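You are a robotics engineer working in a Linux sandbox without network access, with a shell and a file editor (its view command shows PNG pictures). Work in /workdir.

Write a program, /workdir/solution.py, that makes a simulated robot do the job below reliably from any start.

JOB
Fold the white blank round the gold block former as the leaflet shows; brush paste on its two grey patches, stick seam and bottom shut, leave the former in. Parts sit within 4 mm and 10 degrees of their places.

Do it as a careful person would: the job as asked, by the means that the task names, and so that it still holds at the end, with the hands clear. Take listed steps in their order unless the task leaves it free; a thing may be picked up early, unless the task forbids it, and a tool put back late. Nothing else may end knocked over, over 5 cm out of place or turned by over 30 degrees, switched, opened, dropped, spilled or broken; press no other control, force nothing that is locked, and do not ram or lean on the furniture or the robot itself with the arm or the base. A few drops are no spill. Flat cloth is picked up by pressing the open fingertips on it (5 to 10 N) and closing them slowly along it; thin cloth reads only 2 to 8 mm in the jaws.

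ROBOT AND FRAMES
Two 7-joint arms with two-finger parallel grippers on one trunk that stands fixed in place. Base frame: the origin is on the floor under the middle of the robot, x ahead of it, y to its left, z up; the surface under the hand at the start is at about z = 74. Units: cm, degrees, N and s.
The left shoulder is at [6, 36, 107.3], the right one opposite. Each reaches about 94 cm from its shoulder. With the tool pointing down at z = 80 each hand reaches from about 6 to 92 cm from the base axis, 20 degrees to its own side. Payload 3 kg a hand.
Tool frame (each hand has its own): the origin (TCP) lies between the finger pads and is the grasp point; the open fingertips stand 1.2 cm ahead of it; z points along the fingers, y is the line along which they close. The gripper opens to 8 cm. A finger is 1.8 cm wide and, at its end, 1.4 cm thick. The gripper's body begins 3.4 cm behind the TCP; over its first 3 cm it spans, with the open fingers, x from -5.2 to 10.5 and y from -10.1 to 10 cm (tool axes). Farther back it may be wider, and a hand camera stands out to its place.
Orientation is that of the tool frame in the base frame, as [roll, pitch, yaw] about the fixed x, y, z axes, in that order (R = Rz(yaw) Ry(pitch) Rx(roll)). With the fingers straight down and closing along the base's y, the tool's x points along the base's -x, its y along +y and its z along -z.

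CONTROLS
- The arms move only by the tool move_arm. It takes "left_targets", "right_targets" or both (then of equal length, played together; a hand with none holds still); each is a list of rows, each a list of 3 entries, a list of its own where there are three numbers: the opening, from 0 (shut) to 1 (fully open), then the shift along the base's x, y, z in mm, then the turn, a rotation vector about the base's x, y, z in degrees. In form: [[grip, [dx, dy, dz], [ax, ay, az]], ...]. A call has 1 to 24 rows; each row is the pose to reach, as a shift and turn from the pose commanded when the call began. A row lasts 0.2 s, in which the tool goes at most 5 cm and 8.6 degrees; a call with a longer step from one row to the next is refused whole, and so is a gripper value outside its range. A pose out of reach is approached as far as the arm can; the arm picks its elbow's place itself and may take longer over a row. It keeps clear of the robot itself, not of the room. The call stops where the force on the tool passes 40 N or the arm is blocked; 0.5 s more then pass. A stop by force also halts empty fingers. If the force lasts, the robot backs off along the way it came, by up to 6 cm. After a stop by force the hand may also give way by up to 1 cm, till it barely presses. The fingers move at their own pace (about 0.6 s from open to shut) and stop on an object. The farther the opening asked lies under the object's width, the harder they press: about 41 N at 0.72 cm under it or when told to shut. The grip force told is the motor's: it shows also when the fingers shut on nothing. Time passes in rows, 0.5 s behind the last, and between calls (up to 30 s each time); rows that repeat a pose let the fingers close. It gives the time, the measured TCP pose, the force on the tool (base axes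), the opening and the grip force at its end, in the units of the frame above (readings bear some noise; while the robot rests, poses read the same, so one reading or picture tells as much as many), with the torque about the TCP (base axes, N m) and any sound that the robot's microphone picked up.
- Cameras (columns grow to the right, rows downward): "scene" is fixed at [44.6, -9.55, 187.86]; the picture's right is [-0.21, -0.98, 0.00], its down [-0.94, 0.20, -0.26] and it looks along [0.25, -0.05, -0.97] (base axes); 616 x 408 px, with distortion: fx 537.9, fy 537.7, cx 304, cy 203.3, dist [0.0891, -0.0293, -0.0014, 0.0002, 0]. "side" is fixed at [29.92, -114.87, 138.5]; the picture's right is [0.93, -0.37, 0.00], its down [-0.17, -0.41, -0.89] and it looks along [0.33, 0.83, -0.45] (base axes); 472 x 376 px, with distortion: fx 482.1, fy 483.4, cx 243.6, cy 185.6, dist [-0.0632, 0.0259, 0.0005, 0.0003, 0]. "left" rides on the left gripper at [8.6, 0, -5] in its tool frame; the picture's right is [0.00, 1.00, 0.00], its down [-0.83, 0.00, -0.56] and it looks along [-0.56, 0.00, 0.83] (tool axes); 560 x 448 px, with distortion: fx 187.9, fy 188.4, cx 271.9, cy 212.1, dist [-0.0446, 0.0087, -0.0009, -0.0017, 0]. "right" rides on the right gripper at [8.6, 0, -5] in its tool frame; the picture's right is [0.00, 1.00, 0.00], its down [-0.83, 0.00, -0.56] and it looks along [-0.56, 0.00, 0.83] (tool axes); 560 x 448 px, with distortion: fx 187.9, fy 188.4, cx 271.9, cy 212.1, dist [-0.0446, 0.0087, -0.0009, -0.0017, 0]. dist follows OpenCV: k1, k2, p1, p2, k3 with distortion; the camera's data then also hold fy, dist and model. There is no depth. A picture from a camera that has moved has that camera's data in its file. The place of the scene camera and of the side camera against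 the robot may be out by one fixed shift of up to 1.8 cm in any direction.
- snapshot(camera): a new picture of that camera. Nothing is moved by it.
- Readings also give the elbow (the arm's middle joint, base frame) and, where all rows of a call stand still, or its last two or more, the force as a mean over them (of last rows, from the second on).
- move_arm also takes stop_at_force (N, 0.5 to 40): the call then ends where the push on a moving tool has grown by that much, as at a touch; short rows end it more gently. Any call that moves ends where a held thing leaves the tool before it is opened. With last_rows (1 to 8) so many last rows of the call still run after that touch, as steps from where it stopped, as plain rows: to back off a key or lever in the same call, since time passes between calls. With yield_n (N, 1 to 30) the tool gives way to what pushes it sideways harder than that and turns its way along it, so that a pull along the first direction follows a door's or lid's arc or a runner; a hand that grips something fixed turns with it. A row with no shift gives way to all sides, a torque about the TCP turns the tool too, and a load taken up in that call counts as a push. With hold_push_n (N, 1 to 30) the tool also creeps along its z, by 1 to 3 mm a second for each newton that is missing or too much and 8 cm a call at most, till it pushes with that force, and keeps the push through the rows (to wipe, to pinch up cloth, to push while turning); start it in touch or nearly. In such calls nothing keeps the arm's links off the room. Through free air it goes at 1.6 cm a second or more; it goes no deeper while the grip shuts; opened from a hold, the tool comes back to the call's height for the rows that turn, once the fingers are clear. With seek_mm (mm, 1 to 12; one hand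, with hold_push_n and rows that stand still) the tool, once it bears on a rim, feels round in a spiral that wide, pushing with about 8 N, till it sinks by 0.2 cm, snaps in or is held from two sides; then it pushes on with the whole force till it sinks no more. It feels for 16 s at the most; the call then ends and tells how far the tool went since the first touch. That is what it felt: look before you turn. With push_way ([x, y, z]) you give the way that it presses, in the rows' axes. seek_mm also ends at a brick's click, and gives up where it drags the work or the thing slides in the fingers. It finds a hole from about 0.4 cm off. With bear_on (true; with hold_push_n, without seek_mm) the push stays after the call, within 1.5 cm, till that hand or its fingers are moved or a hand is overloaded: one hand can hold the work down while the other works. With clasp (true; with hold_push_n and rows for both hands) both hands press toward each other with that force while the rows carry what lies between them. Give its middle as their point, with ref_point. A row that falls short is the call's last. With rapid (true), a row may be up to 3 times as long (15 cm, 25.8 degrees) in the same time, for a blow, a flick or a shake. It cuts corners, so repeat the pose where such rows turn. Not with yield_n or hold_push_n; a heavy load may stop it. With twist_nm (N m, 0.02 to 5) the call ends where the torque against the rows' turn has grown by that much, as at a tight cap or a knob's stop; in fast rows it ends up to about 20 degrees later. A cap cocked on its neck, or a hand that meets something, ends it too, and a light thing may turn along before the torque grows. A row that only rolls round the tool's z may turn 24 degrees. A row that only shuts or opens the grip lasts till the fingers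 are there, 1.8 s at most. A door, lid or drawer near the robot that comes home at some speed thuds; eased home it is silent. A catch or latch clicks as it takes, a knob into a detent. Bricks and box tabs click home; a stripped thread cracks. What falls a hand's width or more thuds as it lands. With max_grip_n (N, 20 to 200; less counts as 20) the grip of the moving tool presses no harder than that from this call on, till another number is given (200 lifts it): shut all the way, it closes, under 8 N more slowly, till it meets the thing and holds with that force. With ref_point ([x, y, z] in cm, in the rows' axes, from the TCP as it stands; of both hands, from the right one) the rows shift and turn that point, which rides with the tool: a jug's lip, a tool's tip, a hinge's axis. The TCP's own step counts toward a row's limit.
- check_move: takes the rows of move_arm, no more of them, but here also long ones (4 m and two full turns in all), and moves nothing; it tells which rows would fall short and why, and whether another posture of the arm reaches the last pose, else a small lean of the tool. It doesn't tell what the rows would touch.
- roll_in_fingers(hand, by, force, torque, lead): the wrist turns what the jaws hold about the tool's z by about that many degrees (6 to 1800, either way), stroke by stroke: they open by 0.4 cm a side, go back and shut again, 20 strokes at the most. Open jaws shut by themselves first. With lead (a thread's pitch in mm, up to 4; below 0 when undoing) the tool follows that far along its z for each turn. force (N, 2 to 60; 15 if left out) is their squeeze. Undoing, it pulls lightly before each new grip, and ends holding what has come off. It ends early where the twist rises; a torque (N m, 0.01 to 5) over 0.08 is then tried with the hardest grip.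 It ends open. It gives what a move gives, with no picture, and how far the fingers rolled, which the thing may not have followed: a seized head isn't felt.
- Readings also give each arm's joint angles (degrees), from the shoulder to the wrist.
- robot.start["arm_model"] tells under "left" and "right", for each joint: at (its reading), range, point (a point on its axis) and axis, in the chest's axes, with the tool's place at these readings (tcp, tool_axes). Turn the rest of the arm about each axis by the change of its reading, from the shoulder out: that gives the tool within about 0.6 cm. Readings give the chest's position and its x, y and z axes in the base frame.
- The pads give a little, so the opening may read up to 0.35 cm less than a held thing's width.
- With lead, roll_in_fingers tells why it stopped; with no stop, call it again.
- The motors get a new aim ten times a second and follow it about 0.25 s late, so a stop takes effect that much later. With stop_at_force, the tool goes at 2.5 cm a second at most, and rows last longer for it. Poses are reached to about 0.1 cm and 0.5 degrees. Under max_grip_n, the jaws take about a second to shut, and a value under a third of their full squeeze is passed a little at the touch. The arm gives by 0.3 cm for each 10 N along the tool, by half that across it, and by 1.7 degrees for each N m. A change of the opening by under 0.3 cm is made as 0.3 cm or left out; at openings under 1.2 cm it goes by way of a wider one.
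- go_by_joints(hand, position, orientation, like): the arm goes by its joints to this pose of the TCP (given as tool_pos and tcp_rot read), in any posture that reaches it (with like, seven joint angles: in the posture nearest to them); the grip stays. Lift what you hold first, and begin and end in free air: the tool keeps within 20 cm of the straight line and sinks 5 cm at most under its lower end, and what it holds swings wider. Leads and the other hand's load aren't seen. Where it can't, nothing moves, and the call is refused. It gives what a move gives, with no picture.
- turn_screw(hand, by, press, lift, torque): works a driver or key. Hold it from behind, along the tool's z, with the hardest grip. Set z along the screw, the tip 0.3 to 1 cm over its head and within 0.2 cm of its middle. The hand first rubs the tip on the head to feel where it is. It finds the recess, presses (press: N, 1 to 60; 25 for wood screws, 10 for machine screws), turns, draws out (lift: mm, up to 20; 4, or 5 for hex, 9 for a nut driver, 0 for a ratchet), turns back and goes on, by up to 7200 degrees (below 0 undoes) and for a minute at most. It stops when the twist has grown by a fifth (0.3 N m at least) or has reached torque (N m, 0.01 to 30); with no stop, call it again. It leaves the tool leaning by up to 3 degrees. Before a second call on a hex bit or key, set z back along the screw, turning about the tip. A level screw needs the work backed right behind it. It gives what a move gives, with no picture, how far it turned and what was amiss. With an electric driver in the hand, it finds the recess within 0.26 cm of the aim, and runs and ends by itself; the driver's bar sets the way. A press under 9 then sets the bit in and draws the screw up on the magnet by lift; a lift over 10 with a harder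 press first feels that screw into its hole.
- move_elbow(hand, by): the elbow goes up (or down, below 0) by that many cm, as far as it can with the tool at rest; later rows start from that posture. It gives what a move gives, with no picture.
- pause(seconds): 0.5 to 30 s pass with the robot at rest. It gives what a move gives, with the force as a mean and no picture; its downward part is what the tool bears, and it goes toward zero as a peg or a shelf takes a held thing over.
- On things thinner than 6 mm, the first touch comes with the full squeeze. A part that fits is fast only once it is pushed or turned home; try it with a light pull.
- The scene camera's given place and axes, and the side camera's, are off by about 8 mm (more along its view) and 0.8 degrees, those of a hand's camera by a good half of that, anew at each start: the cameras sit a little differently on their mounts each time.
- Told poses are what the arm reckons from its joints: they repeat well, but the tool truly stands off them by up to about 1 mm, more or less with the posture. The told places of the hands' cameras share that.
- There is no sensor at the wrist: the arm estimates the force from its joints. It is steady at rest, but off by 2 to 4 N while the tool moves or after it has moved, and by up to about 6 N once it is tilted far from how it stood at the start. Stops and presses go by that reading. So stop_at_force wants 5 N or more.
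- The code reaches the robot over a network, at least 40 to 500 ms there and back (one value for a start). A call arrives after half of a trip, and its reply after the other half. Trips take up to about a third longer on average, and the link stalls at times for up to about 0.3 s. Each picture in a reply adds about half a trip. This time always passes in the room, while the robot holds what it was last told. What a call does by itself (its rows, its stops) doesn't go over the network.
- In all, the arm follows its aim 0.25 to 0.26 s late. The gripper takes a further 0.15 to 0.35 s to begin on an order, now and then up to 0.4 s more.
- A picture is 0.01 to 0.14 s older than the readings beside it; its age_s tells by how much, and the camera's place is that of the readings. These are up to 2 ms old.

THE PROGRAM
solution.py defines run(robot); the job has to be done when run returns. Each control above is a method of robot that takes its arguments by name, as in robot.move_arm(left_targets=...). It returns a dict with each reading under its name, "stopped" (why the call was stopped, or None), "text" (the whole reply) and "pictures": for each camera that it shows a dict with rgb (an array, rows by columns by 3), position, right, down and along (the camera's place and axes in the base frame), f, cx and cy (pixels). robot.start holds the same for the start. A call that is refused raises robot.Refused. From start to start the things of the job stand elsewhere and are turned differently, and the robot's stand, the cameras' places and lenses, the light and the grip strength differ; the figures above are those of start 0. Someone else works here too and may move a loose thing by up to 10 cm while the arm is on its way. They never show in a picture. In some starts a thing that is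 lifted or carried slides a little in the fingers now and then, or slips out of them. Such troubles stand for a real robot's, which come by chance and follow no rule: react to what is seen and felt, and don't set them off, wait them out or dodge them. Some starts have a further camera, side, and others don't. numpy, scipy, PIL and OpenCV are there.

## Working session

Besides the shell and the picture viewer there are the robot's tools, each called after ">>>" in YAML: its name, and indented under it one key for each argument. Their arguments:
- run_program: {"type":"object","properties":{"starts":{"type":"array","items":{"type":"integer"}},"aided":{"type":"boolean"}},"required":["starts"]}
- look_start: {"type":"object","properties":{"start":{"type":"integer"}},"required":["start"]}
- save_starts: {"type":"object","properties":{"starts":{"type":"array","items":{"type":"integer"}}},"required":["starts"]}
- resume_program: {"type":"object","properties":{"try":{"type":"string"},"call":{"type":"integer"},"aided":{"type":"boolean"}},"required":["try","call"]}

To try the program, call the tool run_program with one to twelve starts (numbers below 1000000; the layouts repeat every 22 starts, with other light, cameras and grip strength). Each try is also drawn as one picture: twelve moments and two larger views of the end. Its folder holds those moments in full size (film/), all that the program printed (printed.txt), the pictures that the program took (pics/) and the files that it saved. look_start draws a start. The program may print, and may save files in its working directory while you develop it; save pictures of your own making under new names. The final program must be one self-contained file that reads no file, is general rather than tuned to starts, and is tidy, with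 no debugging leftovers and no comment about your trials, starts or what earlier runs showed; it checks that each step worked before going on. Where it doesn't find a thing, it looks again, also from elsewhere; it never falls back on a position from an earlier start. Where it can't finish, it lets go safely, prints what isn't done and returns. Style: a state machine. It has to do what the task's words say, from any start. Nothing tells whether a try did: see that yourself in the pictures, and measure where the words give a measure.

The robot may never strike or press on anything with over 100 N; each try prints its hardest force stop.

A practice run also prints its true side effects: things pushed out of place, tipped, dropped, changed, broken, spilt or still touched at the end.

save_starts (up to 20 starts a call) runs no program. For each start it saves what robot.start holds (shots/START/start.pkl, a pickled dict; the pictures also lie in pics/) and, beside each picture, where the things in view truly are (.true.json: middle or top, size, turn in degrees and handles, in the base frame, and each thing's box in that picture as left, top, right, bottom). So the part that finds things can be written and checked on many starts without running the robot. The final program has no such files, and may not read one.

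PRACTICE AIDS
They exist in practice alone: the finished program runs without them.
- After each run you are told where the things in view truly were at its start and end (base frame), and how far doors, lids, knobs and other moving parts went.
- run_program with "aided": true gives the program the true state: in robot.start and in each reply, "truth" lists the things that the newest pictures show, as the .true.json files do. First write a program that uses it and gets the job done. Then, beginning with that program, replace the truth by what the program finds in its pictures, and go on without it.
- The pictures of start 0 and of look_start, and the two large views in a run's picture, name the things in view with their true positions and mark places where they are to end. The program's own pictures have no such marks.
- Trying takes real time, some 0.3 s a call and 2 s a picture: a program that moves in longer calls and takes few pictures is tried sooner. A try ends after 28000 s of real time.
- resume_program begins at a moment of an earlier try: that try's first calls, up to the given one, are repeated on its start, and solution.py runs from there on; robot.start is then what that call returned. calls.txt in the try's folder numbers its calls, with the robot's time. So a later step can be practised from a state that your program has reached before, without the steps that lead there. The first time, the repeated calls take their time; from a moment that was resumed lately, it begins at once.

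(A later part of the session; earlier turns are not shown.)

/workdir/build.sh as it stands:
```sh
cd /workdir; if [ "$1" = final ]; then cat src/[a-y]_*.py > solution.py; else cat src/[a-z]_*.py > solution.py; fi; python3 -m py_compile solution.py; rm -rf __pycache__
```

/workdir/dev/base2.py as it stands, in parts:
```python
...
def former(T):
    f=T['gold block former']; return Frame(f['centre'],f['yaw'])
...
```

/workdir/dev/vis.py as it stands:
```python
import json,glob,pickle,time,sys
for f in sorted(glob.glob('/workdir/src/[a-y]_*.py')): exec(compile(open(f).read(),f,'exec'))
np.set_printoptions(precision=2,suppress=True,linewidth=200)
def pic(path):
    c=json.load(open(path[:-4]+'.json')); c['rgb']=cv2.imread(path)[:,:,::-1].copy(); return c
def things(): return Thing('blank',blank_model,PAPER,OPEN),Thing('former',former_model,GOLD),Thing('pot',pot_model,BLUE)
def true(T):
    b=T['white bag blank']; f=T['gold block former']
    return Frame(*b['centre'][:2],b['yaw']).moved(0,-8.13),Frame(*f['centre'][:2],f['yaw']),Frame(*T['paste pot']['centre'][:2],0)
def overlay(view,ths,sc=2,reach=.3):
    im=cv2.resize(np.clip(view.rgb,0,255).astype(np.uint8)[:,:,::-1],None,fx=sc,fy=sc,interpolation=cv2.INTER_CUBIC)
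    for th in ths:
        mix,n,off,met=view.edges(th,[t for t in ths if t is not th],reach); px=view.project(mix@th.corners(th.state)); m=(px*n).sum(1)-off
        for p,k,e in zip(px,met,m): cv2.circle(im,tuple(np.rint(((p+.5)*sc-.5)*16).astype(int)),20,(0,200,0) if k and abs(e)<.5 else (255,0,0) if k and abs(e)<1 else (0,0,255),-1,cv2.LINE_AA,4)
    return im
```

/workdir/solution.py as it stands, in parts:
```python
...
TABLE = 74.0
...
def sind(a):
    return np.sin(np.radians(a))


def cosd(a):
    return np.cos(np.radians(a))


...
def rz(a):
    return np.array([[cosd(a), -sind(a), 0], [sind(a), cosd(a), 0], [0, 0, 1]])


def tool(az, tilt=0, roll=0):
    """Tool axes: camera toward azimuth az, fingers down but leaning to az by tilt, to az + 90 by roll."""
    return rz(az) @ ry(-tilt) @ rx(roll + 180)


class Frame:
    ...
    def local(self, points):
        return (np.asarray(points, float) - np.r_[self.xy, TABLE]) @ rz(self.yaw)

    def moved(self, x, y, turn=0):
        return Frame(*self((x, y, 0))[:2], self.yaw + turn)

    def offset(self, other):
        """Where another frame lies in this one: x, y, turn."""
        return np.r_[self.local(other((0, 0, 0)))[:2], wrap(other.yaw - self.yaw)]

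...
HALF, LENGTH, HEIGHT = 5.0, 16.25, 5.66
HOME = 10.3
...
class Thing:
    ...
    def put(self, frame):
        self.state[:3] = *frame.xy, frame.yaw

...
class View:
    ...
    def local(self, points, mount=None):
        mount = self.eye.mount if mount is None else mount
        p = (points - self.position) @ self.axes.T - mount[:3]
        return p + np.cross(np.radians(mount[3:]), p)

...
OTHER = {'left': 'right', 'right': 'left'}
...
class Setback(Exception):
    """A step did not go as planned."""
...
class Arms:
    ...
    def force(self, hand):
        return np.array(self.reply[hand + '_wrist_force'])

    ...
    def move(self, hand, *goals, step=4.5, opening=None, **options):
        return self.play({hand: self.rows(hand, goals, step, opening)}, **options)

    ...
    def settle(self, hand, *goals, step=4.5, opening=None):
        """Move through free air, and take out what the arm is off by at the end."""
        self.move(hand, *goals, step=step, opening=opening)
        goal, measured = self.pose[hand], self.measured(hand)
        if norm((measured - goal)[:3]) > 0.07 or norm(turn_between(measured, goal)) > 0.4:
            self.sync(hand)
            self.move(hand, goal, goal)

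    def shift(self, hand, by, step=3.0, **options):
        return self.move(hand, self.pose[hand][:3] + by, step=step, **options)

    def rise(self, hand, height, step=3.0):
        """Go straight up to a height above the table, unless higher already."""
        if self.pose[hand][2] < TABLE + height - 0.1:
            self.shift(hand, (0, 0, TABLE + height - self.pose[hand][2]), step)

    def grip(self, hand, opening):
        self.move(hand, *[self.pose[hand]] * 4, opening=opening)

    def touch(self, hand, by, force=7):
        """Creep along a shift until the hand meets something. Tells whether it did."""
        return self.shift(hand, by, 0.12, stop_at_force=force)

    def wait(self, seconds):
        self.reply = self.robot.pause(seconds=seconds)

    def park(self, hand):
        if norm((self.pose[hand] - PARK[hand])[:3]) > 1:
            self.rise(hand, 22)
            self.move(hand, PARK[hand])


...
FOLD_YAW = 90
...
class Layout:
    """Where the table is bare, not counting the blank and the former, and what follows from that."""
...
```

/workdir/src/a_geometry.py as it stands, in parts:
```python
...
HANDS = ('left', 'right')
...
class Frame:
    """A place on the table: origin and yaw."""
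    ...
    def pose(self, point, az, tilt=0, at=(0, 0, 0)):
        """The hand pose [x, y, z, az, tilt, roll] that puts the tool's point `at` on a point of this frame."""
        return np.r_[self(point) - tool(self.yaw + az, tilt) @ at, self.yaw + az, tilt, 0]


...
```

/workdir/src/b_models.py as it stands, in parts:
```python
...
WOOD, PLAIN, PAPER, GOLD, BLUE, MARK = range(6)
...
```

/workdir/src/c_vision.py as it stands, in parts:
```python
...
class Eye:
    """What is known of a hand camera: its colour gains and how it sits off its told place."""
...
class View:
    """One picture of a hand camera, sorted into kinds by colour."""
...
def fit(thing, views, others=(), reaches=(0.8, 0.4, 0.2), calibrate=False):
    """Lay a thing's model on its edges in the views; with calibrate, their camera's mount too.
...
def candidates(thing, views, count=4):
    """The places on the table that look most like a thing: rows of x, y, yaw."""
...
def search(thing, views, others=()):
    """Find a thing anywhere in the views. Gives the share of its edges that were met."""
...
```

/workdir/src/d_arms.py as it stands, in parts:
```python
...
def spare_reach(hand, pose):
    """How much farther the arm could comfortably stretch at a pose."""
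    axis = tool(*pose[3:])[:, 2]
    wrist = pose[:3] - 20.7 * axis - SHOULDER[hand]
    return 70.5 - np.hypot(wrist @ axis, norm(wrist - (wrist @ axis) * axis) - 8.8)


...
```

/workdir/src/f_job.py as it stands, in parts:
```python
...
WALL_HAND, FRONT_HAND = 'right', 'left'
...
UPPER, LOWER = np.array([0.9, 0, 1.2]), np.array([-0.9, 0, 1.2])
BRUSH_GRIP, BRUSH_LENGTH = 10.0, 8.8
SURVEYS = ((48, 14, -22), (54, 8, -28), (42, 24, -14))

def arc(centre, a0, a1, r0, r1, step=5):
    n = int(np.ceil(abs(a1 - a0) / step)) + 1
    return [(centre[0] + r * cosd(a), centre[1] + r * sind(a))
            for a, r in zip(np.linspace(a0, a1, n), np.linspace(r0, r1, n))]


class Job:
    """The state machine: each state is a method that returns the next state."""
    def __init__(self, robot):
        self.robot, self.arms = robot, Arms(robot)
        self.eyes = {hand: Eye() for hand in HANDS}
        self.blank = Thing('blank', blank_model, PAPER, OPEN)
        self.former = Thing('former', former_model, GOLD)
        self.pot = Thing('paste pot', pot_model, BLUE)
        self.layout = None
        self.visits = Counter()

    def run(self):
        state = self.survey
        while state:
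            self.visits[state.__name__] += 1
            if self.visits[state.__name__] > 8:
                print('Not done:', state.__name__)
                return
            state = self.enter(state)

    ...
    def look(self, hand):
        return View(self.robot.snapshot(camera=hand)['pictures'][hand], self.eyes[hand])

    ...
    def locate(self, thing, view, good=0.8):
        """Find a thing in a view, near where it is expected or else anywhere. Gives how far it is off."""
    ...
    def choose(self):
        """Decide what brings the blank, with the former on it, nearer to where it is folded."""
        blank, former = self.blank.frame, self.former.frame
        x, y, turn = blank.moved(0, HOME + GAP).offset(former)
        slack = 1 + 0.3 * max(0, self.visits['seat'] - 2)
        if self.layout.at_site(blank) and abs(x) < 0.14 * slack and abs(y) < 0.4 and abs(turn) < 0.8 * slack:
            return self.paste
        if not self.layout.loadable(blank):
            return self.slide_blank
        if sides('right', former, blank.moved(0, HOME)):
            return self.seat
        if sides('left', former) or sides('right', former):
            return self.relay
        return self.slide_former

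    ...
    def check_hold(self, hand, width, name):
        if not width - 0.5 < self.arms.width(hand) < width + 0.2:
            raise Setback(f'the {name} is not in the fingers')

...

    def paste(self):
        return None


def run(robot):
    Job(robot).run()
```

View /workdir/pics/a.png

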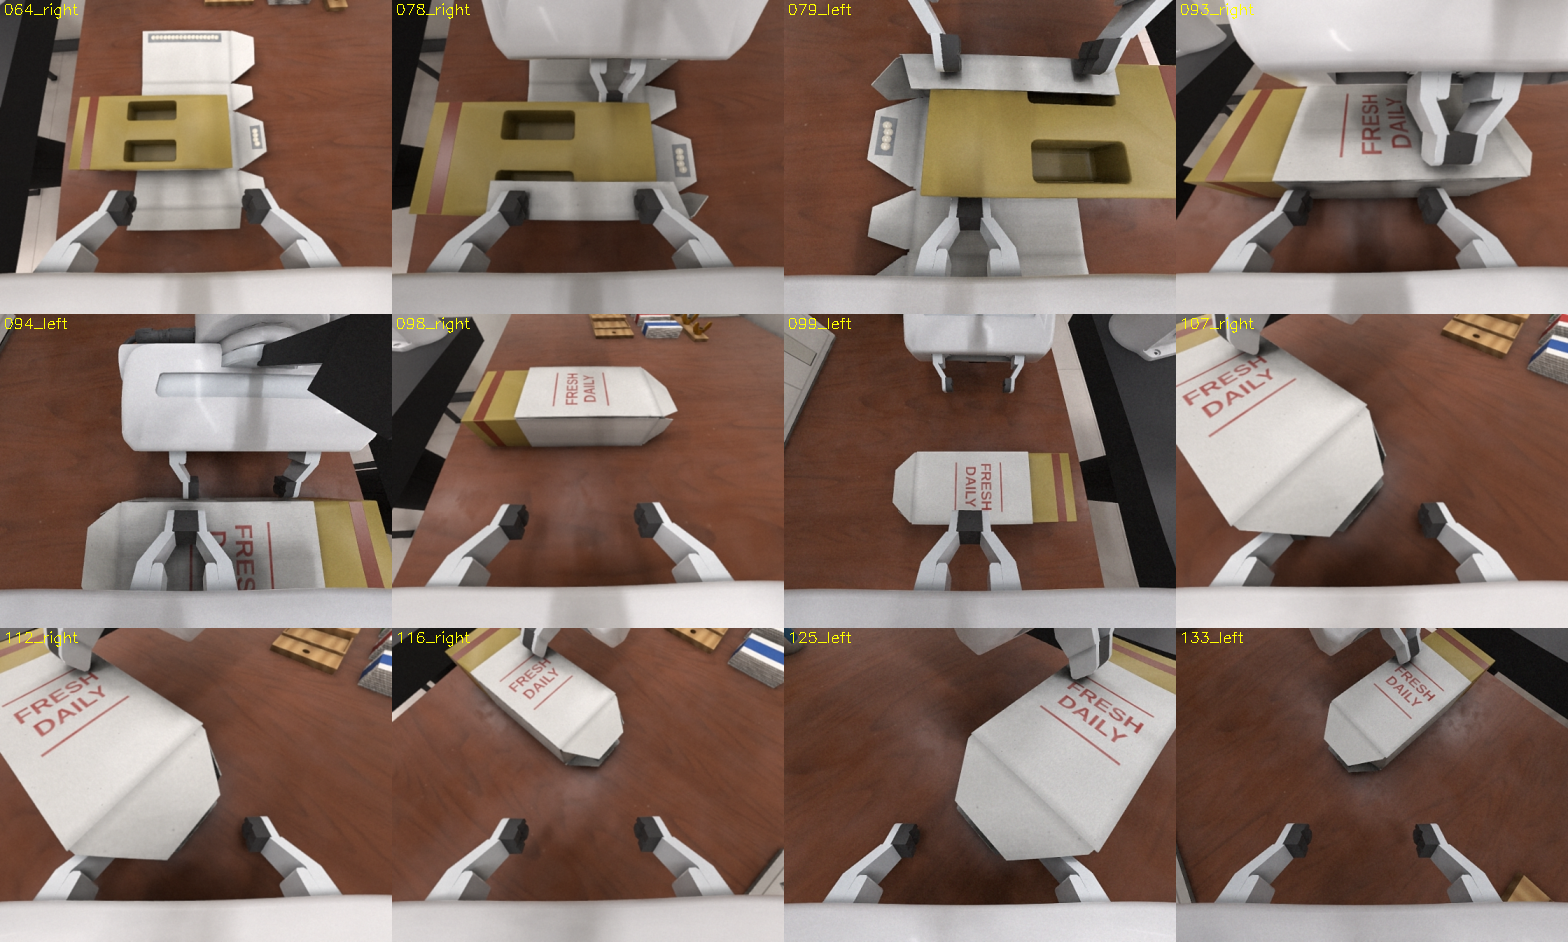

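```bash
cd /workdir && cat > dev/t6.py <<'E'
exec(open('/workdir/dev/vis.py').read())
for s in range(22):
    T={}
    for f in glob.glob(f'shots/{s}/pics/*.true.json'):
        d=json.load(open(f)); d=d if isinstance(d,list) else d.get('things',d)
        for t in d: T[t['name']]=t
    if s==0: print([ (k,{a:b for a,b in t.items() if a not in('name','box')}) for k,t in T.items() if 'pot' in k or 'brush' in k]); print(list(T))
    if 'paste pot' not in T: print(s,'none'); continue
    p=Frame(*T['paste pot']['centre'][:2],0)
    print(s,p.xy,[round(min(spare_reach('right',p.pose((0,0,z),az,t)) for z in (10,19)),1) for az,t in ((95,-15),(110,-20),(125,-25),(140,-25))])
E
python3 dev/t6.py; cat runs/027_start0/printed.txt; tail -3 runs/027_start0/calls.txt
```

```text
[]
['white bag blank', 'gold block former', 'white bag blank inner bottom flap', 'white bag blank front', 'top board', 'white bag blank right tuck', 'white bag blank right side', 'white bag blank outer bottom flap', 'white bag blank left tuck', 'white bag blank left side', 'press bed', 'press board']
0 none
1 [ 53.1 -34.7] [np.float64(31.8), np.float64(33.6), np.float64(35.7), np.float64(37.3)]
2 [ 80.3 -48.9] [np.float64(4.9), np.float64(6.9), np.float64(9.1), np.float64(10.3)]
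3 [ 74.8 -38.1] [np.float64(10.6), np.float64(12.5), np.float64(14.8), np.float64(16.2)]
4 [ 75.1 -49.6] [np.float64(9.9), np.float64(11.9), np.float64(14.1), np.float64(15.3)]
5 [ 61.1 -48. ] [np.float64(24.0), np.float64(26.0), np.float64(28.1), np.float64(29.2)]
6 [ 64.  -46.7] [np.float64(21.2), np.float64(23.2), np.float64(25.4), np.float64(26.5)]
7 [ 85.4 -28.5] [np.float64(-0.9), np.float64(0.9), np.float64(3.1), np.float64(4.7)]
8 none
9 [ 56.6 -37.7] [np.float64(28.7), np.float64(30.6), np.float64(32.7), np.float64(34.1)]
10 [ 76.5 -31.4] [np.float64(8.3), np.float64(10.1), np.float64(12.3), np.float64(13.9)]
11 [ 63.9 -36.9] [np.float64(21.4), np.float64(23.3), np.float64(25.4), np.float64(26.9)]
12 [ 70.5 -39.3] [np.float64(15.0), np.float64(16.9), np.float64(19.1), np.float64(20.5)]
13 [ 53.7 -49.6] [np.float64(31.0), np.float64(33.0), np.float64(35.1), np.float64(36.0)]
14 none
15 [ 73.3 -32.8] [np.float64(11.6), np.float64(13.5), np.float64(15.7), np.float64(17.3)]
16 [ 57.6 -31.4] [np.float64(26.8), np.float64(28.6), np.float64(30.7), np.float64(32.4)]
17 [ 64.  -42.3] [np.float64(21.5), np.float64(23.4), np.float64(25.6), np.float64(26.9)]
18 [ 76.8 -44.3] [np.float64(8.7), np.float64(10.6), np.float64(12.9), np.float64(14.1)]
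19 [ 58.5 -46.7] [np.float64(26.7), np.float64(28.7), np.float64(30.8), np.float64(31.9)]
20 [ 62.3 -55.4] [np.float64(21.4), np.float64(23.5), np.float64(25.5), np.float64(26.4)]
21 [ 74.2 -39.3] [np.float64(11.3), np.float64(13.2), np.float64(15.4), np.float64(16.8)]
survey t=22 W(61.1 -19.3 -131) err[-0.01 -0.04  0.22] Ferr[-0.1  -0.02  0.25] FinW[-30.22   0.67 109.  ] site[ 57. -11.]
slide_former t=47 W(61.1 -19.3 -131) err[-0.01 -0.04  0.22] Ferr[-0.38  0.19 -0.71] FinW[-26.86  -5.94 110.  ]
relay t=87 W(61.1 -19.3 -131) err[-0.01 -0.04  0.22] Ferr[-0.04 -0.19 -0.89] FinW[-22.71  -6.44  80.  ]
seat t=131 W(56.9 -10.8 92) err[-0.01  0.05 -0.29] Ferr[ 0.02 -0.08 -0.03] FinW[ 0.18 10.33 -2.  ]
seat t=148 W(56.9 -10.8 92) err[-0.04  0.03 -0.29] Ferr[ 0.05 -0.   -0.35] FinW[-0.04 12.83  0.  ]
paste t=148 
80 146.0 s move_arm
81 147.9 s move_arm
82 148.0 s snapshot
```

```bash
cd /workdir && python3 - <<'E'
s=open('src/f_job.py').read()
i=s.index('    def paste(self):')
s=s[:i].rstrip('\n')+'\n'
s=s.replace("            return self.paste\n","            return self.take_brush\n")
s=s.replace("        self.layout = None\n","        self.layout = None\n        self.bare = ['seam', 'bottom']\n        self.dipping = None\n")
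open('src/f_job.py','w').write(s)
open('src/y_main.py','w').write('''

def run(robot):
    Job(robot).run()
''')
s=open('dev/vis.py').read()
s=s.replace("for f in sorted(glob.glob('/workdir/src/[a-y]_*.py')): exec(compile(open(f).read(),f,'exec'))","exec(compile(''.join(open(f).read() for f in sorted(glob.glob('/workdir/src/[a-y]_*.py'))),'/workdir/solution.py','exec'))")
open('dev/vis.py','w').write(s)
E
cat > src/g_paste.py <<'E'

    # ------------------------------------------------------------ paste

    def over_pot(self, height, back=0.0):
        """The pose of the brush hand at a height over the pot, or some way back from it."""
        az, tilt = self.dipping
        return np.r_[self.pot.frame.xy + back * np.array([cosd(az), sind(az)]), TABLE + height, az, tilt, 0]

    def take_brush(self):
        arms, hand = self.arms, 'right'
        for self.dipping in BRUSH_HOLDS:
            if spare_reach(hand, self.over_pot(BRUSH_GRIP)) > 2:
                break
        arms.rise(hand, 22)
        arms.move(hand, self.over_pot(22, 14), opening=4)
        self.locate(self.pot, self.look(hand))
        arms.move(hand, self.over_pot(18), step=2.5)
        self.locate(self.pot, self.look(hand))
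        arms.settle(hand, self.over_pot(15), self.over_pot(BRUSH_GRIP), step=2)
        arms.grip(hand, 0)
        self.check_hold(hand, HANDLE, 'brush')
        self.look(hand)
        return self.stroke

    def stroke(self):
        arms, hand, frame = self.arms, 'right', self.blank.frame
        arms.move(hand, self.over_pot(18), step=1.5)
        self.look(hand)
        arms.move(hand, self.over_pot(18, 12), step=3)
        start, end, step = STROKES[self.bare[0]]

        def brush(point, lift=0.0):
            return frame.pose(np.add(point, (0, 0, BRUSH_LENGTH + lift)), 100, self.dipping[1])
        arms.move(hand, brush(start, 7.5))
        self.look(hand)
        arms.settle(hand, brush(start, 1), step=2)
        self.look(hand)
        arms.move(hand, brush(start), step=0.35)
        arms.move(hand, brush(end), step=step)
        arms.rise(hand, 18)
        self.look(hand)
        self.bare.pop(0)
        return self.dip

    def dip(self):
        arms, hand = self.arms, 'right'
        arms.move(hand, self.over_pot(18, 12))
        self.look(hand)
        arms.move(hand, self.over_pot(18), step=2)
        self.look(hand)
        arms.move(hand, self.over_pot(BRUSH_GRIP + 0.05), step=1.5)
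        if self.bare:
            return self.stroke
        arms.grip(hand, 4)
        arms.rise(hand, 20)
        self.look(hand)
        arms.move(hand, self.over_pot(22, 12))
        return self.fold_wall
E
cat > src/h_fold.py <<'E'

    # ------------------------------------------------------------ the tube

    def finger(self, hand, point, tilt=45, az=0, at=UPPER, edge=0.0):
        """The pose that puts a fingertip on a point of the blank's frame, each hand from its own side.

        az turns the hand to come from the bag's bottom; edge is how far the touching point lies
        from the tool's middle, along the jaws' line toward the open end.
        """
        if hand == WALL_HAND:
            return self.blank.frame.pose(point, az, tilt, at + [0, -edge, 0])
        return self.blank.frame.pose(point, 180 - az, tilt, at + [0, edge, 0])

    def press(self, hand, x, y):
        """Press the shut fingers on the top of the bag."""
        self.arms.move(hand, self.finger(hand, (x, y, HEIGHT + 3), at=LOWER), opening=0)
        self.arms.move(hand, self.finger(hand, (x, y, HEIGHT + 0.5), at=LOWER), step=1.5)
        if not self.arms.touch(hand, (0, 0, -1.2)):
            raise Setback('the bag is not under the fingers')
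        self.arms.shift(hand, (0, 0, -0.2))

    def view_bag(self, hand):
        """Look at the bag from this hand's side and find it and the former anew."""
        self.arms.move(hand, self.finger(hand, (SIDE[hand] * 9, 7, 14)), opening=8)
        view = self.look(hand)
        self.locate(self.former, view)
        self.locate(self.blank, view)
        return view

    def expect(self, **creases):
        for name, angle in creases.items():
            self.blank.angles[CREASES.index(name)] = self.blank.state[3 + CREASES.index(name)] = angle

    def fold_wall(self):
        arms = self.arms
        self.view_bag(WALL_HAND)

        def wall(x, z, at=UPPER):
            return self.finger(WALL_HAND, (x, 9, z), at=at)

        def stop(x, z):
            return self.finger(FRONT_HAND, (x, 5.5, z))
        arms.move(WALL_HAND, wall(-16, 10))
        arms.move(FRONT_HAND, stop(14, 14), stop(7, 6), opening=0)
        arms.settle(FRONT_HAND, stop(5.05, 3.5), step=1)
        arms.settle(WALL_HAND, wall(-15, 1.6), step=2)
        arms.move(WALL_HAND, *[wall(*p) for p in arc((-5, 0), 167.5, 86, 7.36, 7.36)], step=1)
        arms.move(WALL_HAND, wall(-3.6, 7.2), wall(-3.9, 5.9, LOWER), wall(-3.5, 5.5, LOWER), wall(-3.5, 5.25, LOWER), step=0.4)
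        arms.wait(12)
        arms.move(WALL_HAND, wall(-4.5, 7, LOWER), wall(-8, 7.5, LOWER), wall(-12, 6), step=1)
        self.look(WALL_HAND)
        return self.fold_front

    def fold_front(self):
        arms = self.arms

        def front(x, z, at=UPPER):
            return self.finger(FRONT_HAND, (x, 5.5, z), at=at)
        way = arc((-5, 0), 140, 88, 4.9, 4.5)
        arms.move(WALL_HAND, self.finger(WALL_HAND, (-11, 9, 3.2)),
                  *[self.finger(WALL_HAND, (x, 10.5, z), tilt) for (x, z), tilt in zip(way, np.linspace(45, 65, len(way)))], step=1)
        arms.move(FRONT_HAND, front(9, 8), front(23, 8))
        arms.settle(FRONT_HAND, front(22.5, 1.5), step=2)
        self.look(FRONT_HAND)
        way = arc((5, 0), 5.8, 30, 14.85, 14.5, 3) + arc((5, 0), 30, 55, 14.5, 13.2, 4) + arc((5, 0), 55, 110, 13.2, 12.9, 4)
        arms.move(FRONT_HAND, *[front(*p) for p in way], step=1.2)
        way = arc((5, 5.7), 135, 160, 6.3, 7.4, 4) + arc((5, 5.7), 160, 182, 7.4, 8.3, 2.5)
        arms.move(FRONT_HAND, *[front(*p, LOWER) for p in way], step=1)
        arms.wait(10)
        self.look(WALL_HAND)
        arms.move(WALL_HAND, self.finger(WALL_HAND, (-14, 9, 7), 60), step=1)
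        return self.press_seam

    def press_seam(self):
        arms = self.arms
        for y in (9.5, 13.5):
            arms.shift(FRONT_HAND, (0, 0, 1.5), step=0.5)
            self.press(FRONT_HAND, -3.4, y)
            arms.wait(5)
        arms.shift(FRONT_HAND, (0, 0, 1.5), step=0.5)
        arms.move(FRONT_HAND, self.finger(FRONT_HAND, (12, 8, 13)))
        self.expect(right=90, front=90, left=90, seam=90)
        self.view_bag(WALL_HAND)
        return self.fold_tucks

    # ------------------------------------------------------------ the bottom

    def fold_tucks(self):
        arms = self.arms
        for hand in (WALL_HAND, FRONT_HAND):
            other, s = OTHER[hand], SIDE[hand]

            def tuck(x, y, z=3.1, tilt=55):
                return self.finger(hand, (s * x, y, z), tilt, 42, edge=5.35)
            arms.move(hand, self.finger(hand, (s * 14, 6, 12)), tuck(10, -1.8, 8), opening=8)
            self.press(other, -3 * s, 12)
            arms.settle(hand, tuck(6, -1.8), step=1.5)
            arms.move(hand, *[tuck(5 - 1.7 * sind(a), 0.26 - 1.7 * cosd(a)) for a in np.linspace(20, 122, 16)], step=0.5)
            arms.wait(15)
            arms.move(hand, tuck(3.8, -0.5), tuck(7, -2.5), tuck(12, -2, 10, 45), step=1)
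            self.look(hand)
            if hand == WALL_HAND:
                arms.shift(other, (0, 0, 1.5), step=0.5)
                arms.move(other, self.finger(other, (12, 12, 12)))
                self.expect(left_tuck=70)
                self.view_bag(hand)
        arms.move(FRONT_HAND, self.blank.frame.pose((13, -2, 10), 0))
        arms.move(FRONT_HAND, self.blank.frame.pose((11, -2, 4), 0), step=2)
        self.look(FRONT_HAND)
        arms.rise(FRONT_HAND, 12)
        return self.fold_inner

    def fold_inner(self):
        arms, hand = self.arms, FRONT_HAND
        axes = tool(120, 55)

        def inner(angle):
            normal = np.array([0, -sind(angle), cosd(angle)])
            point = np.array([1, 0.13 - 2 * cosd(angle), HEIGHT - 2 * sind(angle)])
            return self.finger(hand, point + normal * (abs(normal @ axes[:, :2]) @ (0.9, 1.4)), 55, 60, np.array([0, 0, 1.2]))
        arms.move(hand, self.finger(hand, (9, -5, 11), 55, 60), inner(0) + [0, 0, 3, 0, 0, 0], opening=0)
        arms.settle(hand, inner(0), step=1)
        arms.move(hand, *[inner(a) for a in np.linspace(5, 128, 22)], step=0.5)
        arms.wait(15)
        arms.move(hand, inner(90), inner(55), step=1)
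        arms.move(hand, self.finger(hand, (0, -5.5, 4), 40, 60, edge=1.4), step=1.5)
        self.look(hand)
        return self.fold_outer

    def fold_outer(self):
        arms, hand, other, frame = self.arms, FRONT_HAND, WALL_HAND, self.blank.frame

        def outer(y, z):
            return self.finger(hand, (0, y, z), 40, 60, edge=1.4)
        arms.settle(hand, outer(-5.2, 1.38), step=0.6)
        way = arc((0, 0), 157, 125, 3.55, 3.1, 6) + arc((0, 0), 125, 92, 3.1, 3.1, 3)
        arms.move(hand, *[outer(*p) for p in way], step=0.5)
        self.look(hand)
        arms.shift(other, (0, 0, 6), step=1.5)
        arms.move(other, frame.pose((0, 26, 12), 90), opening=4)
        arms.settle(other, frame.pose((0, 25, 3.5), 90), step=2)
        arms.move(other, frame.pose((0, 21.9, 3.5), 90), step=0.4)
        print('push', arms.force(hand), arms.force(other))
        print(arms.touch(other, frame((0, 20.3, 3.5)) - frame((0, 21.9, 3.5))), frame.local(arms.pose[other][:3]), arms.force(hand), arms.force(other))
        arms.shift(other, rz(frame.yaw) @ (0, -0.15, 0))
        arms.wait(10)
        print('push', arms.force(hand), arms.force(other))
        self.look(hand)
        arms.move(other, frame.pose((0, 24, 3.5), 90), step=1)
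        arms.rise(other, 14)
        arms.move(hand, outer(-1, 3.1), step=0.5)
        arms.move(hand, outer(-5, 6), step=2)
        return self.inspect

    def inspect(self):
        arms = self.arms
        arms.rise(FRONT_HAND, 14)
        arms.park(FRONT_HAND)
        self.expect(left_tuck=90, right_tuck=90, inner=90, outer=90)
        self.former.put(self.blank.frame.moved(0, HOME))
        self.view_bag(WALL_HAND)
        arms.park(WALL_HAND)
        return None
E
python3 - <<'E'
s=open('/workdir/src/f_job.py').read()
s=s.replace("BRUSH_GRIP, BRUSH_LENGTH = 10.0, 8.8\n","""BRUSH_GRIP, BRUSH_LENGTH, HANDLE = 10.0, 8.8, 1.73
BRUSH_HOLDS = ((95, -15), (110, -20), (125, -25))
STROKES = {'seam': ((19, 2.6, 1.9), (19, 14.6, 1.9), 0.6), 'bottom': ((-1.2, -2.7, 1.1), (1.2, -2.7, 1.1), 0.3)}
SIDE = {WALL_HAND: -1, FRONT_HAND: 1}
CREASES = ('right', 'front', 'left', 'seam', 'right_tuck', 'left_tuck', 'inner', 'outer')
""")
open('/workdir/src/f_job.py','w').write(s)
E
cat > src/z_debug.py <<'E'


np.set_printoptions(precision=2,suppress=True,linewidth=200)
import pickle,zlib,base64,traceback
RESUME=None
class Spy:
    def __init__(s,r): s._r=r; s.T={t['name']:t for t in r.start.get('truth',[])}; s.log=[]; s.state=''; s.fresh=set(); s.n=0; s.marks=[]
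    def __getattr__(s,k):
        f=getattr(s._r,k)
        if k in('start','Refused'): return f
        def g(**a):
            s.n+=1; r=f(**a)
            if k=='snapshot':
                for t in r.get('truth',[]): s.T[t['name']]=t; s.fresh.add(t['name'])
            if 'time' in r or k=='snapshot': s.log.append((s.state,k,{x:r[x] for x in r if x.startswith(('left_','right_','time','stopped'))},[t for t in r.get('truth',[])] if k=='snapshot' else None,s.n))
            if k=='move_arm':
                extra=[l for l in r['text'].split('\n') if not l.startswith(('time','left_','right_','chest','left joints','right joints','stops so far'))]
                if extra and not (r['stopped'] and 'stop_at_force' in a and 'left the tool' not in r['stopped']): print('   TEXT',s.n,str(extra)[:140])
            return r
        return g
def angles(T): return ' '.join('%s=%.0f'%(''.join(w[0] for w in k[16:].split()),t['now']) for k,t in sorted(T.items()) if 'now' in t and 'blank' in k)
def trueW(T,fresh):
    if 'white bag blank' in fresh: b=T['white bag blank']; return Frame(*b['centre'][:2],b['yaw']).moved(0,-8.13)
    if 'white bag blank front' in fresh and 'gold block former' in fresh and T['white bag blank front']['now']>80: return Frame(*T['white bag blank front']['centre'][:2],T['gold block former']['yaw']).moved(0,-8.23)
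_enter=Job.enter
def pack(j): return dict(things=[(t.state.copy(),t.angles.copy()) for t in (j.blank,j.former,j.pot)],eyes={h:dict(e.__dict__) for h,e in j.eyes.items()},pose={h:p.copy() for h,p in j.arms.pose.items()},opening=dict(j.arms.opening),
    rest=pickle.loads(pickle.dumps({k:v for k,v in j.__dict__.items() if isinstance(v,(list,tuple,np.ndarray,float,int,str,dict)) and k not in('eyes','visits')})),
    layout=j.layout and (j.layout.table.astype(np.float16),j.layout.room.astype(np.float16),tuple(j.layout.site.xy)))
def enter(j,state):
    s=j.robot; s.state=state.__name__; s.fresh=set(); s.marks.append((s.state,s.n,pack(j))); n=_enter(j,state); T=s.T
    if state.__name__!='choose' and s.fresh:
        o='%s t=%.0f'%(state.__name__,j.arms.reply['time']); W=trueW(T,s.fresh)
        if state.__name__ in QUIET: return n
        if W: o+=' err%s'%(W.offset(j.blank.frame))
        if 'gold block former' in s.fresh:
            f=T['gold block former']; F=Frame(*f['centre'][:2],f['yaw'])
            if W: o+=' FinW%s'%W.offset(F)
        if state.__name__ not in('survey','seat','relay','slide_blank','slide_former'): o+=' '+angles({k:T[k] for k in s.fresh})
        print(o)
    return n
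QUIET=('survey','take_brush','dip','relay','slide_blank','slide_former')
Job.enter=enter
def run(robot):
    s=Spy(robot); j=Job(s)
    try:
        if RESUME:
            name,s.n,d=pickle.loads(zlib.decompress(base64.b64decode(RESUME)))
            for t,(a,b) in zip((j.blank,j.former,j.pot),d['things']): t.state,t.angles=a,b
            for h,e in d['eyes'].items(): j.eyes[h].__dict__.update(e)
            j.__dict__.update(d['rest']); j.arms.pose=d['pose']; j.arms.opening=d['opening']
            L=j.layout=Layout.__new__(Layout); L.blank,L.former,L.pot=j.blank,j.former,j.pot
            L.table,L.room=d['layout'][0].astype(float),d['layout'][1].astype(float); L.site=Frame(*d['layout'][2],FOLD_YAW)
            j.run(getattr(j,name))
        else: j.run()
    finally: pickle.dump((s.log,robot.start.get('arm_model'),s.marks),open('log.pkl','wb'))
E
cat > dev/res.py <<'E'
# usage: res.py run state [nth]  -> builds solution.py resuming there
import sys,pickle,zlib,base64,os
log,_,marks=pickle.load(open(f'/workdir/runs/{sys.argv[1]}/log.pkl','rb'))
m=[x for x in marks if x[0]==sys.argv[2]][int(sys.argv[3]) if len(sys.argv)>3 else 0]
os.system('sh /workdir/build.sh')
s=open('/workdir/solution.py').read().replace('RESUME=None','RESUME=%r'%base64.b64encode(zlib.compress(pickle.dumps(m))))
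open('/workdir/solution.py','w').write(s); print('call',m[1])
E
python3 - <<'E'
s=open('/workdir/src/f_job.py').read()
s=s.replace("    def run(self):\n        state = self.survey\n","    def run(self, state=None):\n        state = state or self.survey\n")
open('/workdir/src/f_job.py','w').write(s)
E
sh build.sh
```

```text
(no output)
```

>>> run_program:
  starts: [6,7]
  aided: true

```text
start 6: the program ran to its end; ended at 408 s after 195 calls; force stops 0; side effects: none; picture: runs/028_start6/film.png
truly, at the start (base frame, cm): white bag blank middle [67.8, -21.5, 74.0], turned -91.0 degrees; gold block former middle [62.0, 8.7, 76.6], turned -32.0 degrees; white bag blank inner bottom flap middle [57.7, -36.7, 76.0], turned to 21.5 degrees (shut 90.0, open 0.0); white bag blank right tuck middle [58.4, -29.0, 74.8], turned to 24.0 degrees (shut 90.0, open 0.0); white bag blank outer bottom flap middle [57.9, -21.3, 74.9], turned to 25.5 degrees (shut 90.0, open 0.0); paste pot brush middle [64.0, -46.7, 80.8], turned -66.0 degrees; white bag blank left tuck middle [58.7, -13.7, 75.2], turned to 24.0 degrees (shut 90.0, open 0.0); white bag blank right side middle [67.7, -29.4, 74.2], turned to 3.6 degrees (shut 90.0, open 0.0); white bag blank front middle [67.5, -37.0, 75.4], turned to 8.1 degrees (shut 90.0, open 0.0); white bag blank seam flap middle [68.5, -10.0, 75.9], turned to 22.0 degrees (shut 90.0, open 0.0); paste pot middle [64.0, -46.7, 77.1], turned -66.0 degrees; white bag blank left side middle [68.1, -13.9, 74.6], turned to 11.0 degrees (shut 90.0, open 0.0); blue banded bundle middle [74.5, 31.2, 75.1], turned -90.0 degrees; press board middle [60.8, 39.2, 74.8], turned -90.0 degrees; wing nut middle [84.6, 28.9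, 76.0], turned 0.0 degrees; red banded bundle middle [74.5, 39.2, 75.1], turned -90.0 degrees
truly, at the end (base frame, cm): white bag blank middle [49.4, -0.4, 74.0], turned 92.0 degrees; gold block former middle [47.2, -0.5, 76.7], turned 92.0 degrees; paste pot brush middle [64.0, -46.7, 80.8], turned -66.0 degrees; press board middle [60.8, 39.2, 74.8], turned -90.0 degrees; paste pot middle [64.1, -46.7, 77.1], turned -66.0 degrees
truly, parts that move: white bag blank inner bottom flap turns from 90 (shut) to 0 (open) degrees: 21.5 at the start, 21.5 to 124.4 on the way, 90.5 at the end; white bag blank right tuck turns from 90 (shut) to 0 (open) degrees: 24 at the start, 24 to 131.2 on the way, 89.9 at the end; white bag blank outer bottom flap turns from 90 (shut) to 0 (open) degrees: 25.5 at the start, 17.4 to 90.7 on the way, 90.7 at the end; white bag blank left tuck turns from 90 (shut) to 0 (open) degrees: 24 at the start, 24 to 138.9 on the way, 89.9 at the end; white bag blank right side turns from 90 (shut) to 0 (open) degrees: 3.6 at the start, 1.8 to 91.3 on the way, 90.5 at the end; white bag blank front turns from 90 (shut) to 0 (open) degrees: 8.1 at the start, 7.4 to 89.8 on the way, 89.8 at the end; white bag blank seam flap turns from 90 (shut) to 0 (open) degrees: 22 at the start, 22 to 92 on the way, 89.8 at the end; white bag blank left side turns from 90 (shut) to 0 (open) degrees: 11 at the start, 11 to 90 on the way, 90 at the end
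seat t=59 err[0.18 0.01 0.49] FinW[-0.07 10.13 -1.  ]
seat t=77 err[ 0.22 -0.01  0.53] FinW[-0.02 12.83  0.  ]
stroke t=105 err[ 0.22 -0.01  0.53] FinW[-0.02 12.83  0.  ] f=7 ibf=22 ls=11 lt=24 obf=26 rs=2 rt=24 sf=22
stroke t=128 err[ 0.22 -0.01  0.53] FinW[-0.02 12.83  0.  ] f=7 ibf=22 ls=11 lt=24 obf=23 rs=2 rt=24 sf=22
fold_wall t=176 err[-0.2  -0.02  0.55] FinW[-0.02 12.83  0.  ] f=7 ibf=22 ls=51 lt=24 obf=23 rs=2 rt=24 sf=54
fold_front t=212 err[-0.2  -0.02  0.55] FinW[-0.12 12.83  0.  ] f=89 ibf=22 ls=89 lt=24 obf=23 rs=91 rt=24 sf=91
press_seam t=241 err[ 0.04 -0.19  0.17] FinW[-0.12 12.83  0.  ] f=89 ibf=22 ls=90 lt=24 obf=23 rs=91 rt=24 sf=90
fold_tucks t=325 err[ 0.03 -0.08  0.16] FinW[-0.12 12.83  0.  ] f=90 ibf=22 ls=90 lt=69 obf=23 rs=91 rt=74 sf=90
fold_inner t=355 err[ 0.03 -0.08  0.16] FinW[-0.12 12.83  0.  ] f=90 ibf=73 ls=90 lt=83 obf=23 rs=91 rt=80 sf=90
push [ 2.6  0.4 -1.1] [-2.   0.6  0.2]
True [ 0.01 20.76  3.49] [ 4.1 -1.5 -2.3] [-2.7  0.   0.1]
push [ 6.5 -3.1 -2.6] [-5.1  1.4 -0.2]
fold_outer t=394 err[-0.08  0.72 -0.84] FinW[-0.02 10.33  0.  ] f=90 ibf=90 ls=90 lt=90 obf=91 rs=90 rt=90 sf=90
inspect t=408 err[ 0.02 -0.05  0.31] FinW[-0.02 10.33  0.  ] f=90 ibf=90 ls=90 lt=90 obf=91 rs=90 rt=90 sf=90

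start 7: the program ran to its end; ended at 195 s after 128 calls; force stops 0; side effects: none; picture: runs/028_start7/film.png
truly, at the start (base frame, cm): white bag blank middle [64.8, -5.6, 74.0], turned -100.0 degrees; gold block former middle [61.9, 23.2, 76.6], turned -103.0 degrees; white bag blank front middle [62.1, -20.8, 75.4], turned to 8.1 degrees (shut 90.0, open 0.0); paste pot brush middle [85.4, -28.5, 80.8], turned -87.0 degrees; white bag blank right side middle [63.6, -13.3, 74.2], turned to 3.6 degrees (shut 90.0, open 0.0); white bag blank left tuck middle [57.1, 3.5, 75.2], turned to 24.0 degrees (shut 90.0, open 0.0); white bag blank inner bottom flap middle [52.6, -19.0, 76.0], turned to 21.5 degrees (shut 90.0, open 0.0); white bag blank seam flap middle [67.3, 5.7, 75.9], turned to 22.0 degrees (shut 90.0, open 0.0); white bag blank right tuck middle [54.4, -11.6, 74.8], turned to 24.0 degrees (shut 90.0, open 0.0); paste pot middle [85.4, -28.5, 77.1], turned -87.0 degrees; white bag blank outer bottom flap middle [55.1, -3.9, 74.9], turned to 25.5 degrees (shut 90.0, open 0.0); white bag blank left side middle [66.3, 1.9, 74.6], turned to 11.0 degrees (shut 90.0, open 0.0); press board middle [65.8, 49.2, 74.8], turned -90.0 degrees; blue banded bundle middle [79.5, 41.2, 75.1], turned -90.0 degrees; leaflet middle [97.9, 1.7, 87.3], turned -104.0 degrees
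truly, at the end (base frame, cm): white bag blank middle [64.8, -5.6, 74.0], turned -100.0 degrees; gold block former middle [61.9, 23.2, 76.6], turned -103.0 degrees; white bag blank right side middle [63.6, -13.3, 74.2], turned to 3.6 degrees (shut 90.0, open 0.0); white bag blank right tuck middle [54.4, -11.6, 74.8], turned to 24.0 degrees (shut 90.0, open 0.0); white bag blank outer bottom flap middle [55.1, -3.9, 74.9], turned to 25.5 degrees (shut 90.0, open 0.0); white bag blank front middle [62.1, -20.8, 75.4], turned to 8.1 degrees (shut 90.0, open 0.0); white bag blank left side middle [66.3, 1.9, 74.6], turned to 11.0 degrees (shut 90.0, open 0.0); white bag blank inner bottom flap middle [52.6, -19.0, 76.0], turned to 21.5 degrees (shut 90.0, open 0.0); white bag blank left tuck middle [57.1, 3.5, 75.2], turned to 24.0 degrees (shut 90.0, open 0.0); white bag blank seam flap middle [67.3, 5.7, 75.9], turned to 22.0 degrees (shut 90.0, open 0.0); paste pot brush middle [85.4, -28.5, 80.8], turned -87.0 degrees; paste pot middle [85.4, -28.5, 77.1], turned -87.0 degrees; leaflet middle [97.9, 1.7, 87.3], turned -104.0 degrees
truly, parts that move: white bag blank front turns from 90 (shut) to 0 (open) degrees: 8.1 at the start, 8.1 to 8.1 on the way, 8.1 at the end; white bag blank right side turns from 90 (shut) to 0 (open) degrees: 3.6 at the start, 3.6 to 3.6 on the way, 3.6 at the end; white bag blank left tuck turns from 90 (shut) to 0 (open) degrees: 24 at the start, 24 to 24 on the way, 24 at the end; white bag blank inner bottom flap turns from 90 (shut) to 0 (open) degrees: 21.5 at the start, 21.5 to 21.5 on the way, 21.5 at the end; white bag blank seam flap turns from 90 (shut) to 0 (open) degrees: 22 at the start, 22 to 22 on the way, 22 at the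 end; white bag blank right tuck turns from 90 (shut) to 0 (open) degrees: 24 at the start, 24 to 24 on the way, 24 at the end; white bag blank outer bottom flap turns from 90 (shut) to 0 (open) degrees: 25.5 at the start, 25.5 to 25.5 on the way, 25.5 at the end; white bag blank left side turns from 90 (shut) to 0 (open) degrees: 11 at the start, 11 to 11 on the way, 11 at the end
survey: the blank is not to be seen
survey: the blank is not to be seen
survey: the blank is not to be seen
survey: the blank is not to be seen
survey: the blank is not to be seen
survey: the blank is not to be seen
survey: the blank is not to be seen
survey: the blank is not to be seen
Not done: survey
```

```bash
cd /workdir && ls runs/028_start7/pics/*.png | head -12 | sed 's/.*pics.//' | tr '\n' ' '; cat > dev/t7.py <<'E'
exec(open('/workdir/dev/vis.py').read())
fs=sorted(glob.glob(f'runs/{sys.argv[1]}/pics/*_left.png')+glob.glob(f'runs/{sys.argv[1]}/pics/*_right.png'))[2:6]
eyes={h:Eye() for h in HANDS}
V=[View(pic(f),eyes[f.split('_')[-1][:-4]]) for f in fs]
b,f,p=things()
print(search(f,V[2:],[]),f.state,search(b,V[2:],[f]),b.state[:3],candidates(b,V[2:]),[e.gains for e in eyes.values()])
ims=[np.vstack([overlay(v,[b,f],1)[:300],cv2.cvtColor((v.masks[PAPER]*255+v.masks[WOOD]*90).astype(np.uint8),cv2.COLOR_GRAY2BGR)[:300]]) for v in V[2:]]
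cv2.imwrite('pics/a.png',np.hstack(ims))
E
python3 dev/t7.py 028_start7
```

```text
000_left.png 000_right.png 000_scene.png 000_side.png 002_left.png 003_right.png 005_left.png 006_right.png 010_right.png 013_right.png 017_right.png 022_left.png 0.9194915254237288 [ 61.75  23.18 255.52] 0.9757575757575757 [ 56.39  -3.78 259.51] [(np.float64(56.5), np.float64(-3.5), np.int64(258)), (np.float64(69.0), np.float64(-13.0), np.int64(84)), (np.float64(56.0), np.float64(-7.5), np.int64(264)), (np.float64(104.5), np.float64(6.0), np.int64(78))] [array([1.05, 1.  , 0.98]), array([1.  , 1.  , 1.01])]
```

View /workdir/pics/a.png

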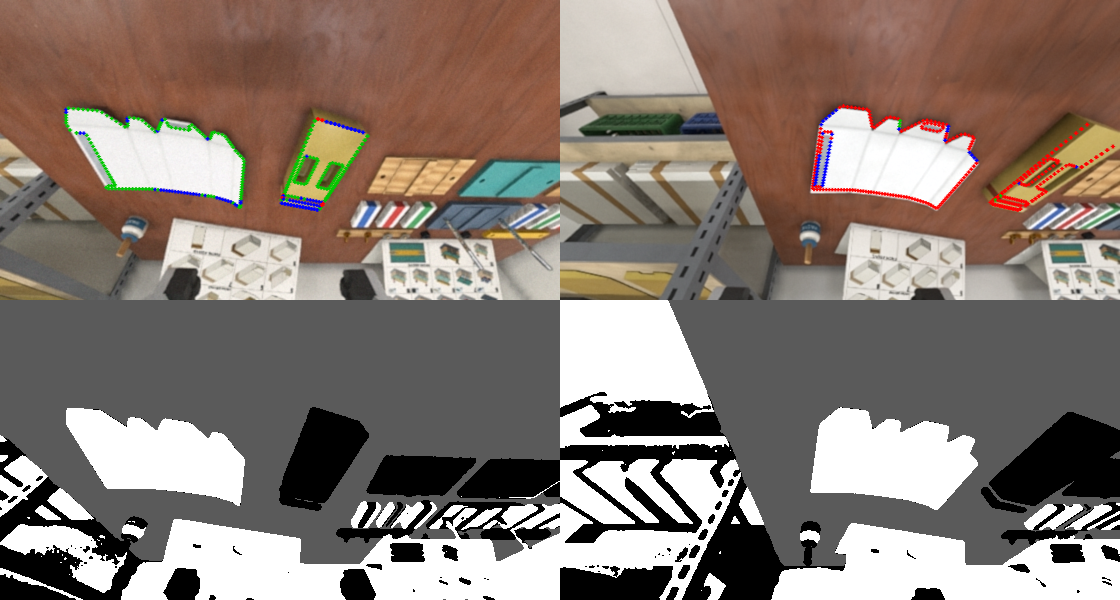

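```bash
cd /workdir && cat >> dev/t7.py <<'E'
fs=sorted(glob.glob(f'runs/{sys.argv[1]}/pics/*_right.png'))[3:6]
C=[View(pic(x),eyes['right']) for x in fs]
s0=b.state.copy()
print(fit(b,[C[0]],[f],(1.5,.8,.4,.2)),b.state)
print(search(b,[C[0]],[f]),b.state)
b.state=s0
print(fit(b,C,[f],(2,1.2,.6,.3,.2),calibrate=True),b.state,eyes['right'].mount)
ims=[np.vstack([overlay(v,[b,f],1)[:300],cv2.cvtColor((v.masks[PAPER]*255+v.masks[WOOD]*90).astype(np.uint8),cv2.COLOR_GRAY2BGR)[:300]]) for v in C]
cv2.imwrite('pics/a.png',np.hstack(ims))
E
python3 dev/t7.py 028_start7
```

```text
0.9194915254237288 [ 61.75  23.18 255.52] 0.9757575757575757 [ 56.39  -3.78 259.51] [(np.float64(56.5), np.float64(-3.5), np.int64(258)), (np.float64(69.0), np.float64(-13.0), np.int64(84)), (np.float64(56.0), np.float64(-7.5), np.int64(264)), (np.float64(104.5), np.float64(6.0), np.int64(78))] [array([1.05, 1.  , 0.98]), array([1.  , 1.  , 1.01])]
(array([0.57]), array([207])) [ 56.58  -4.17 259.22   9.19   6.92  15.51  21.89  23.23  24.12  22.19  23.74]
0.5801886792452831 [ 56.58  -4.17 259.2    9.1    7.21  15.34  21.91  23.34  24.09  22.18  23.81]
(array([1., 1., 1.]), array([208, 204, 180])) [ 56.81  -4.08 259.32   4.45   7.1   11.26  22.33  23.77  23.46  21.66  24.9 ] [ 0.03 -0.48  0.86  0.25  0.12  0.08]
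```

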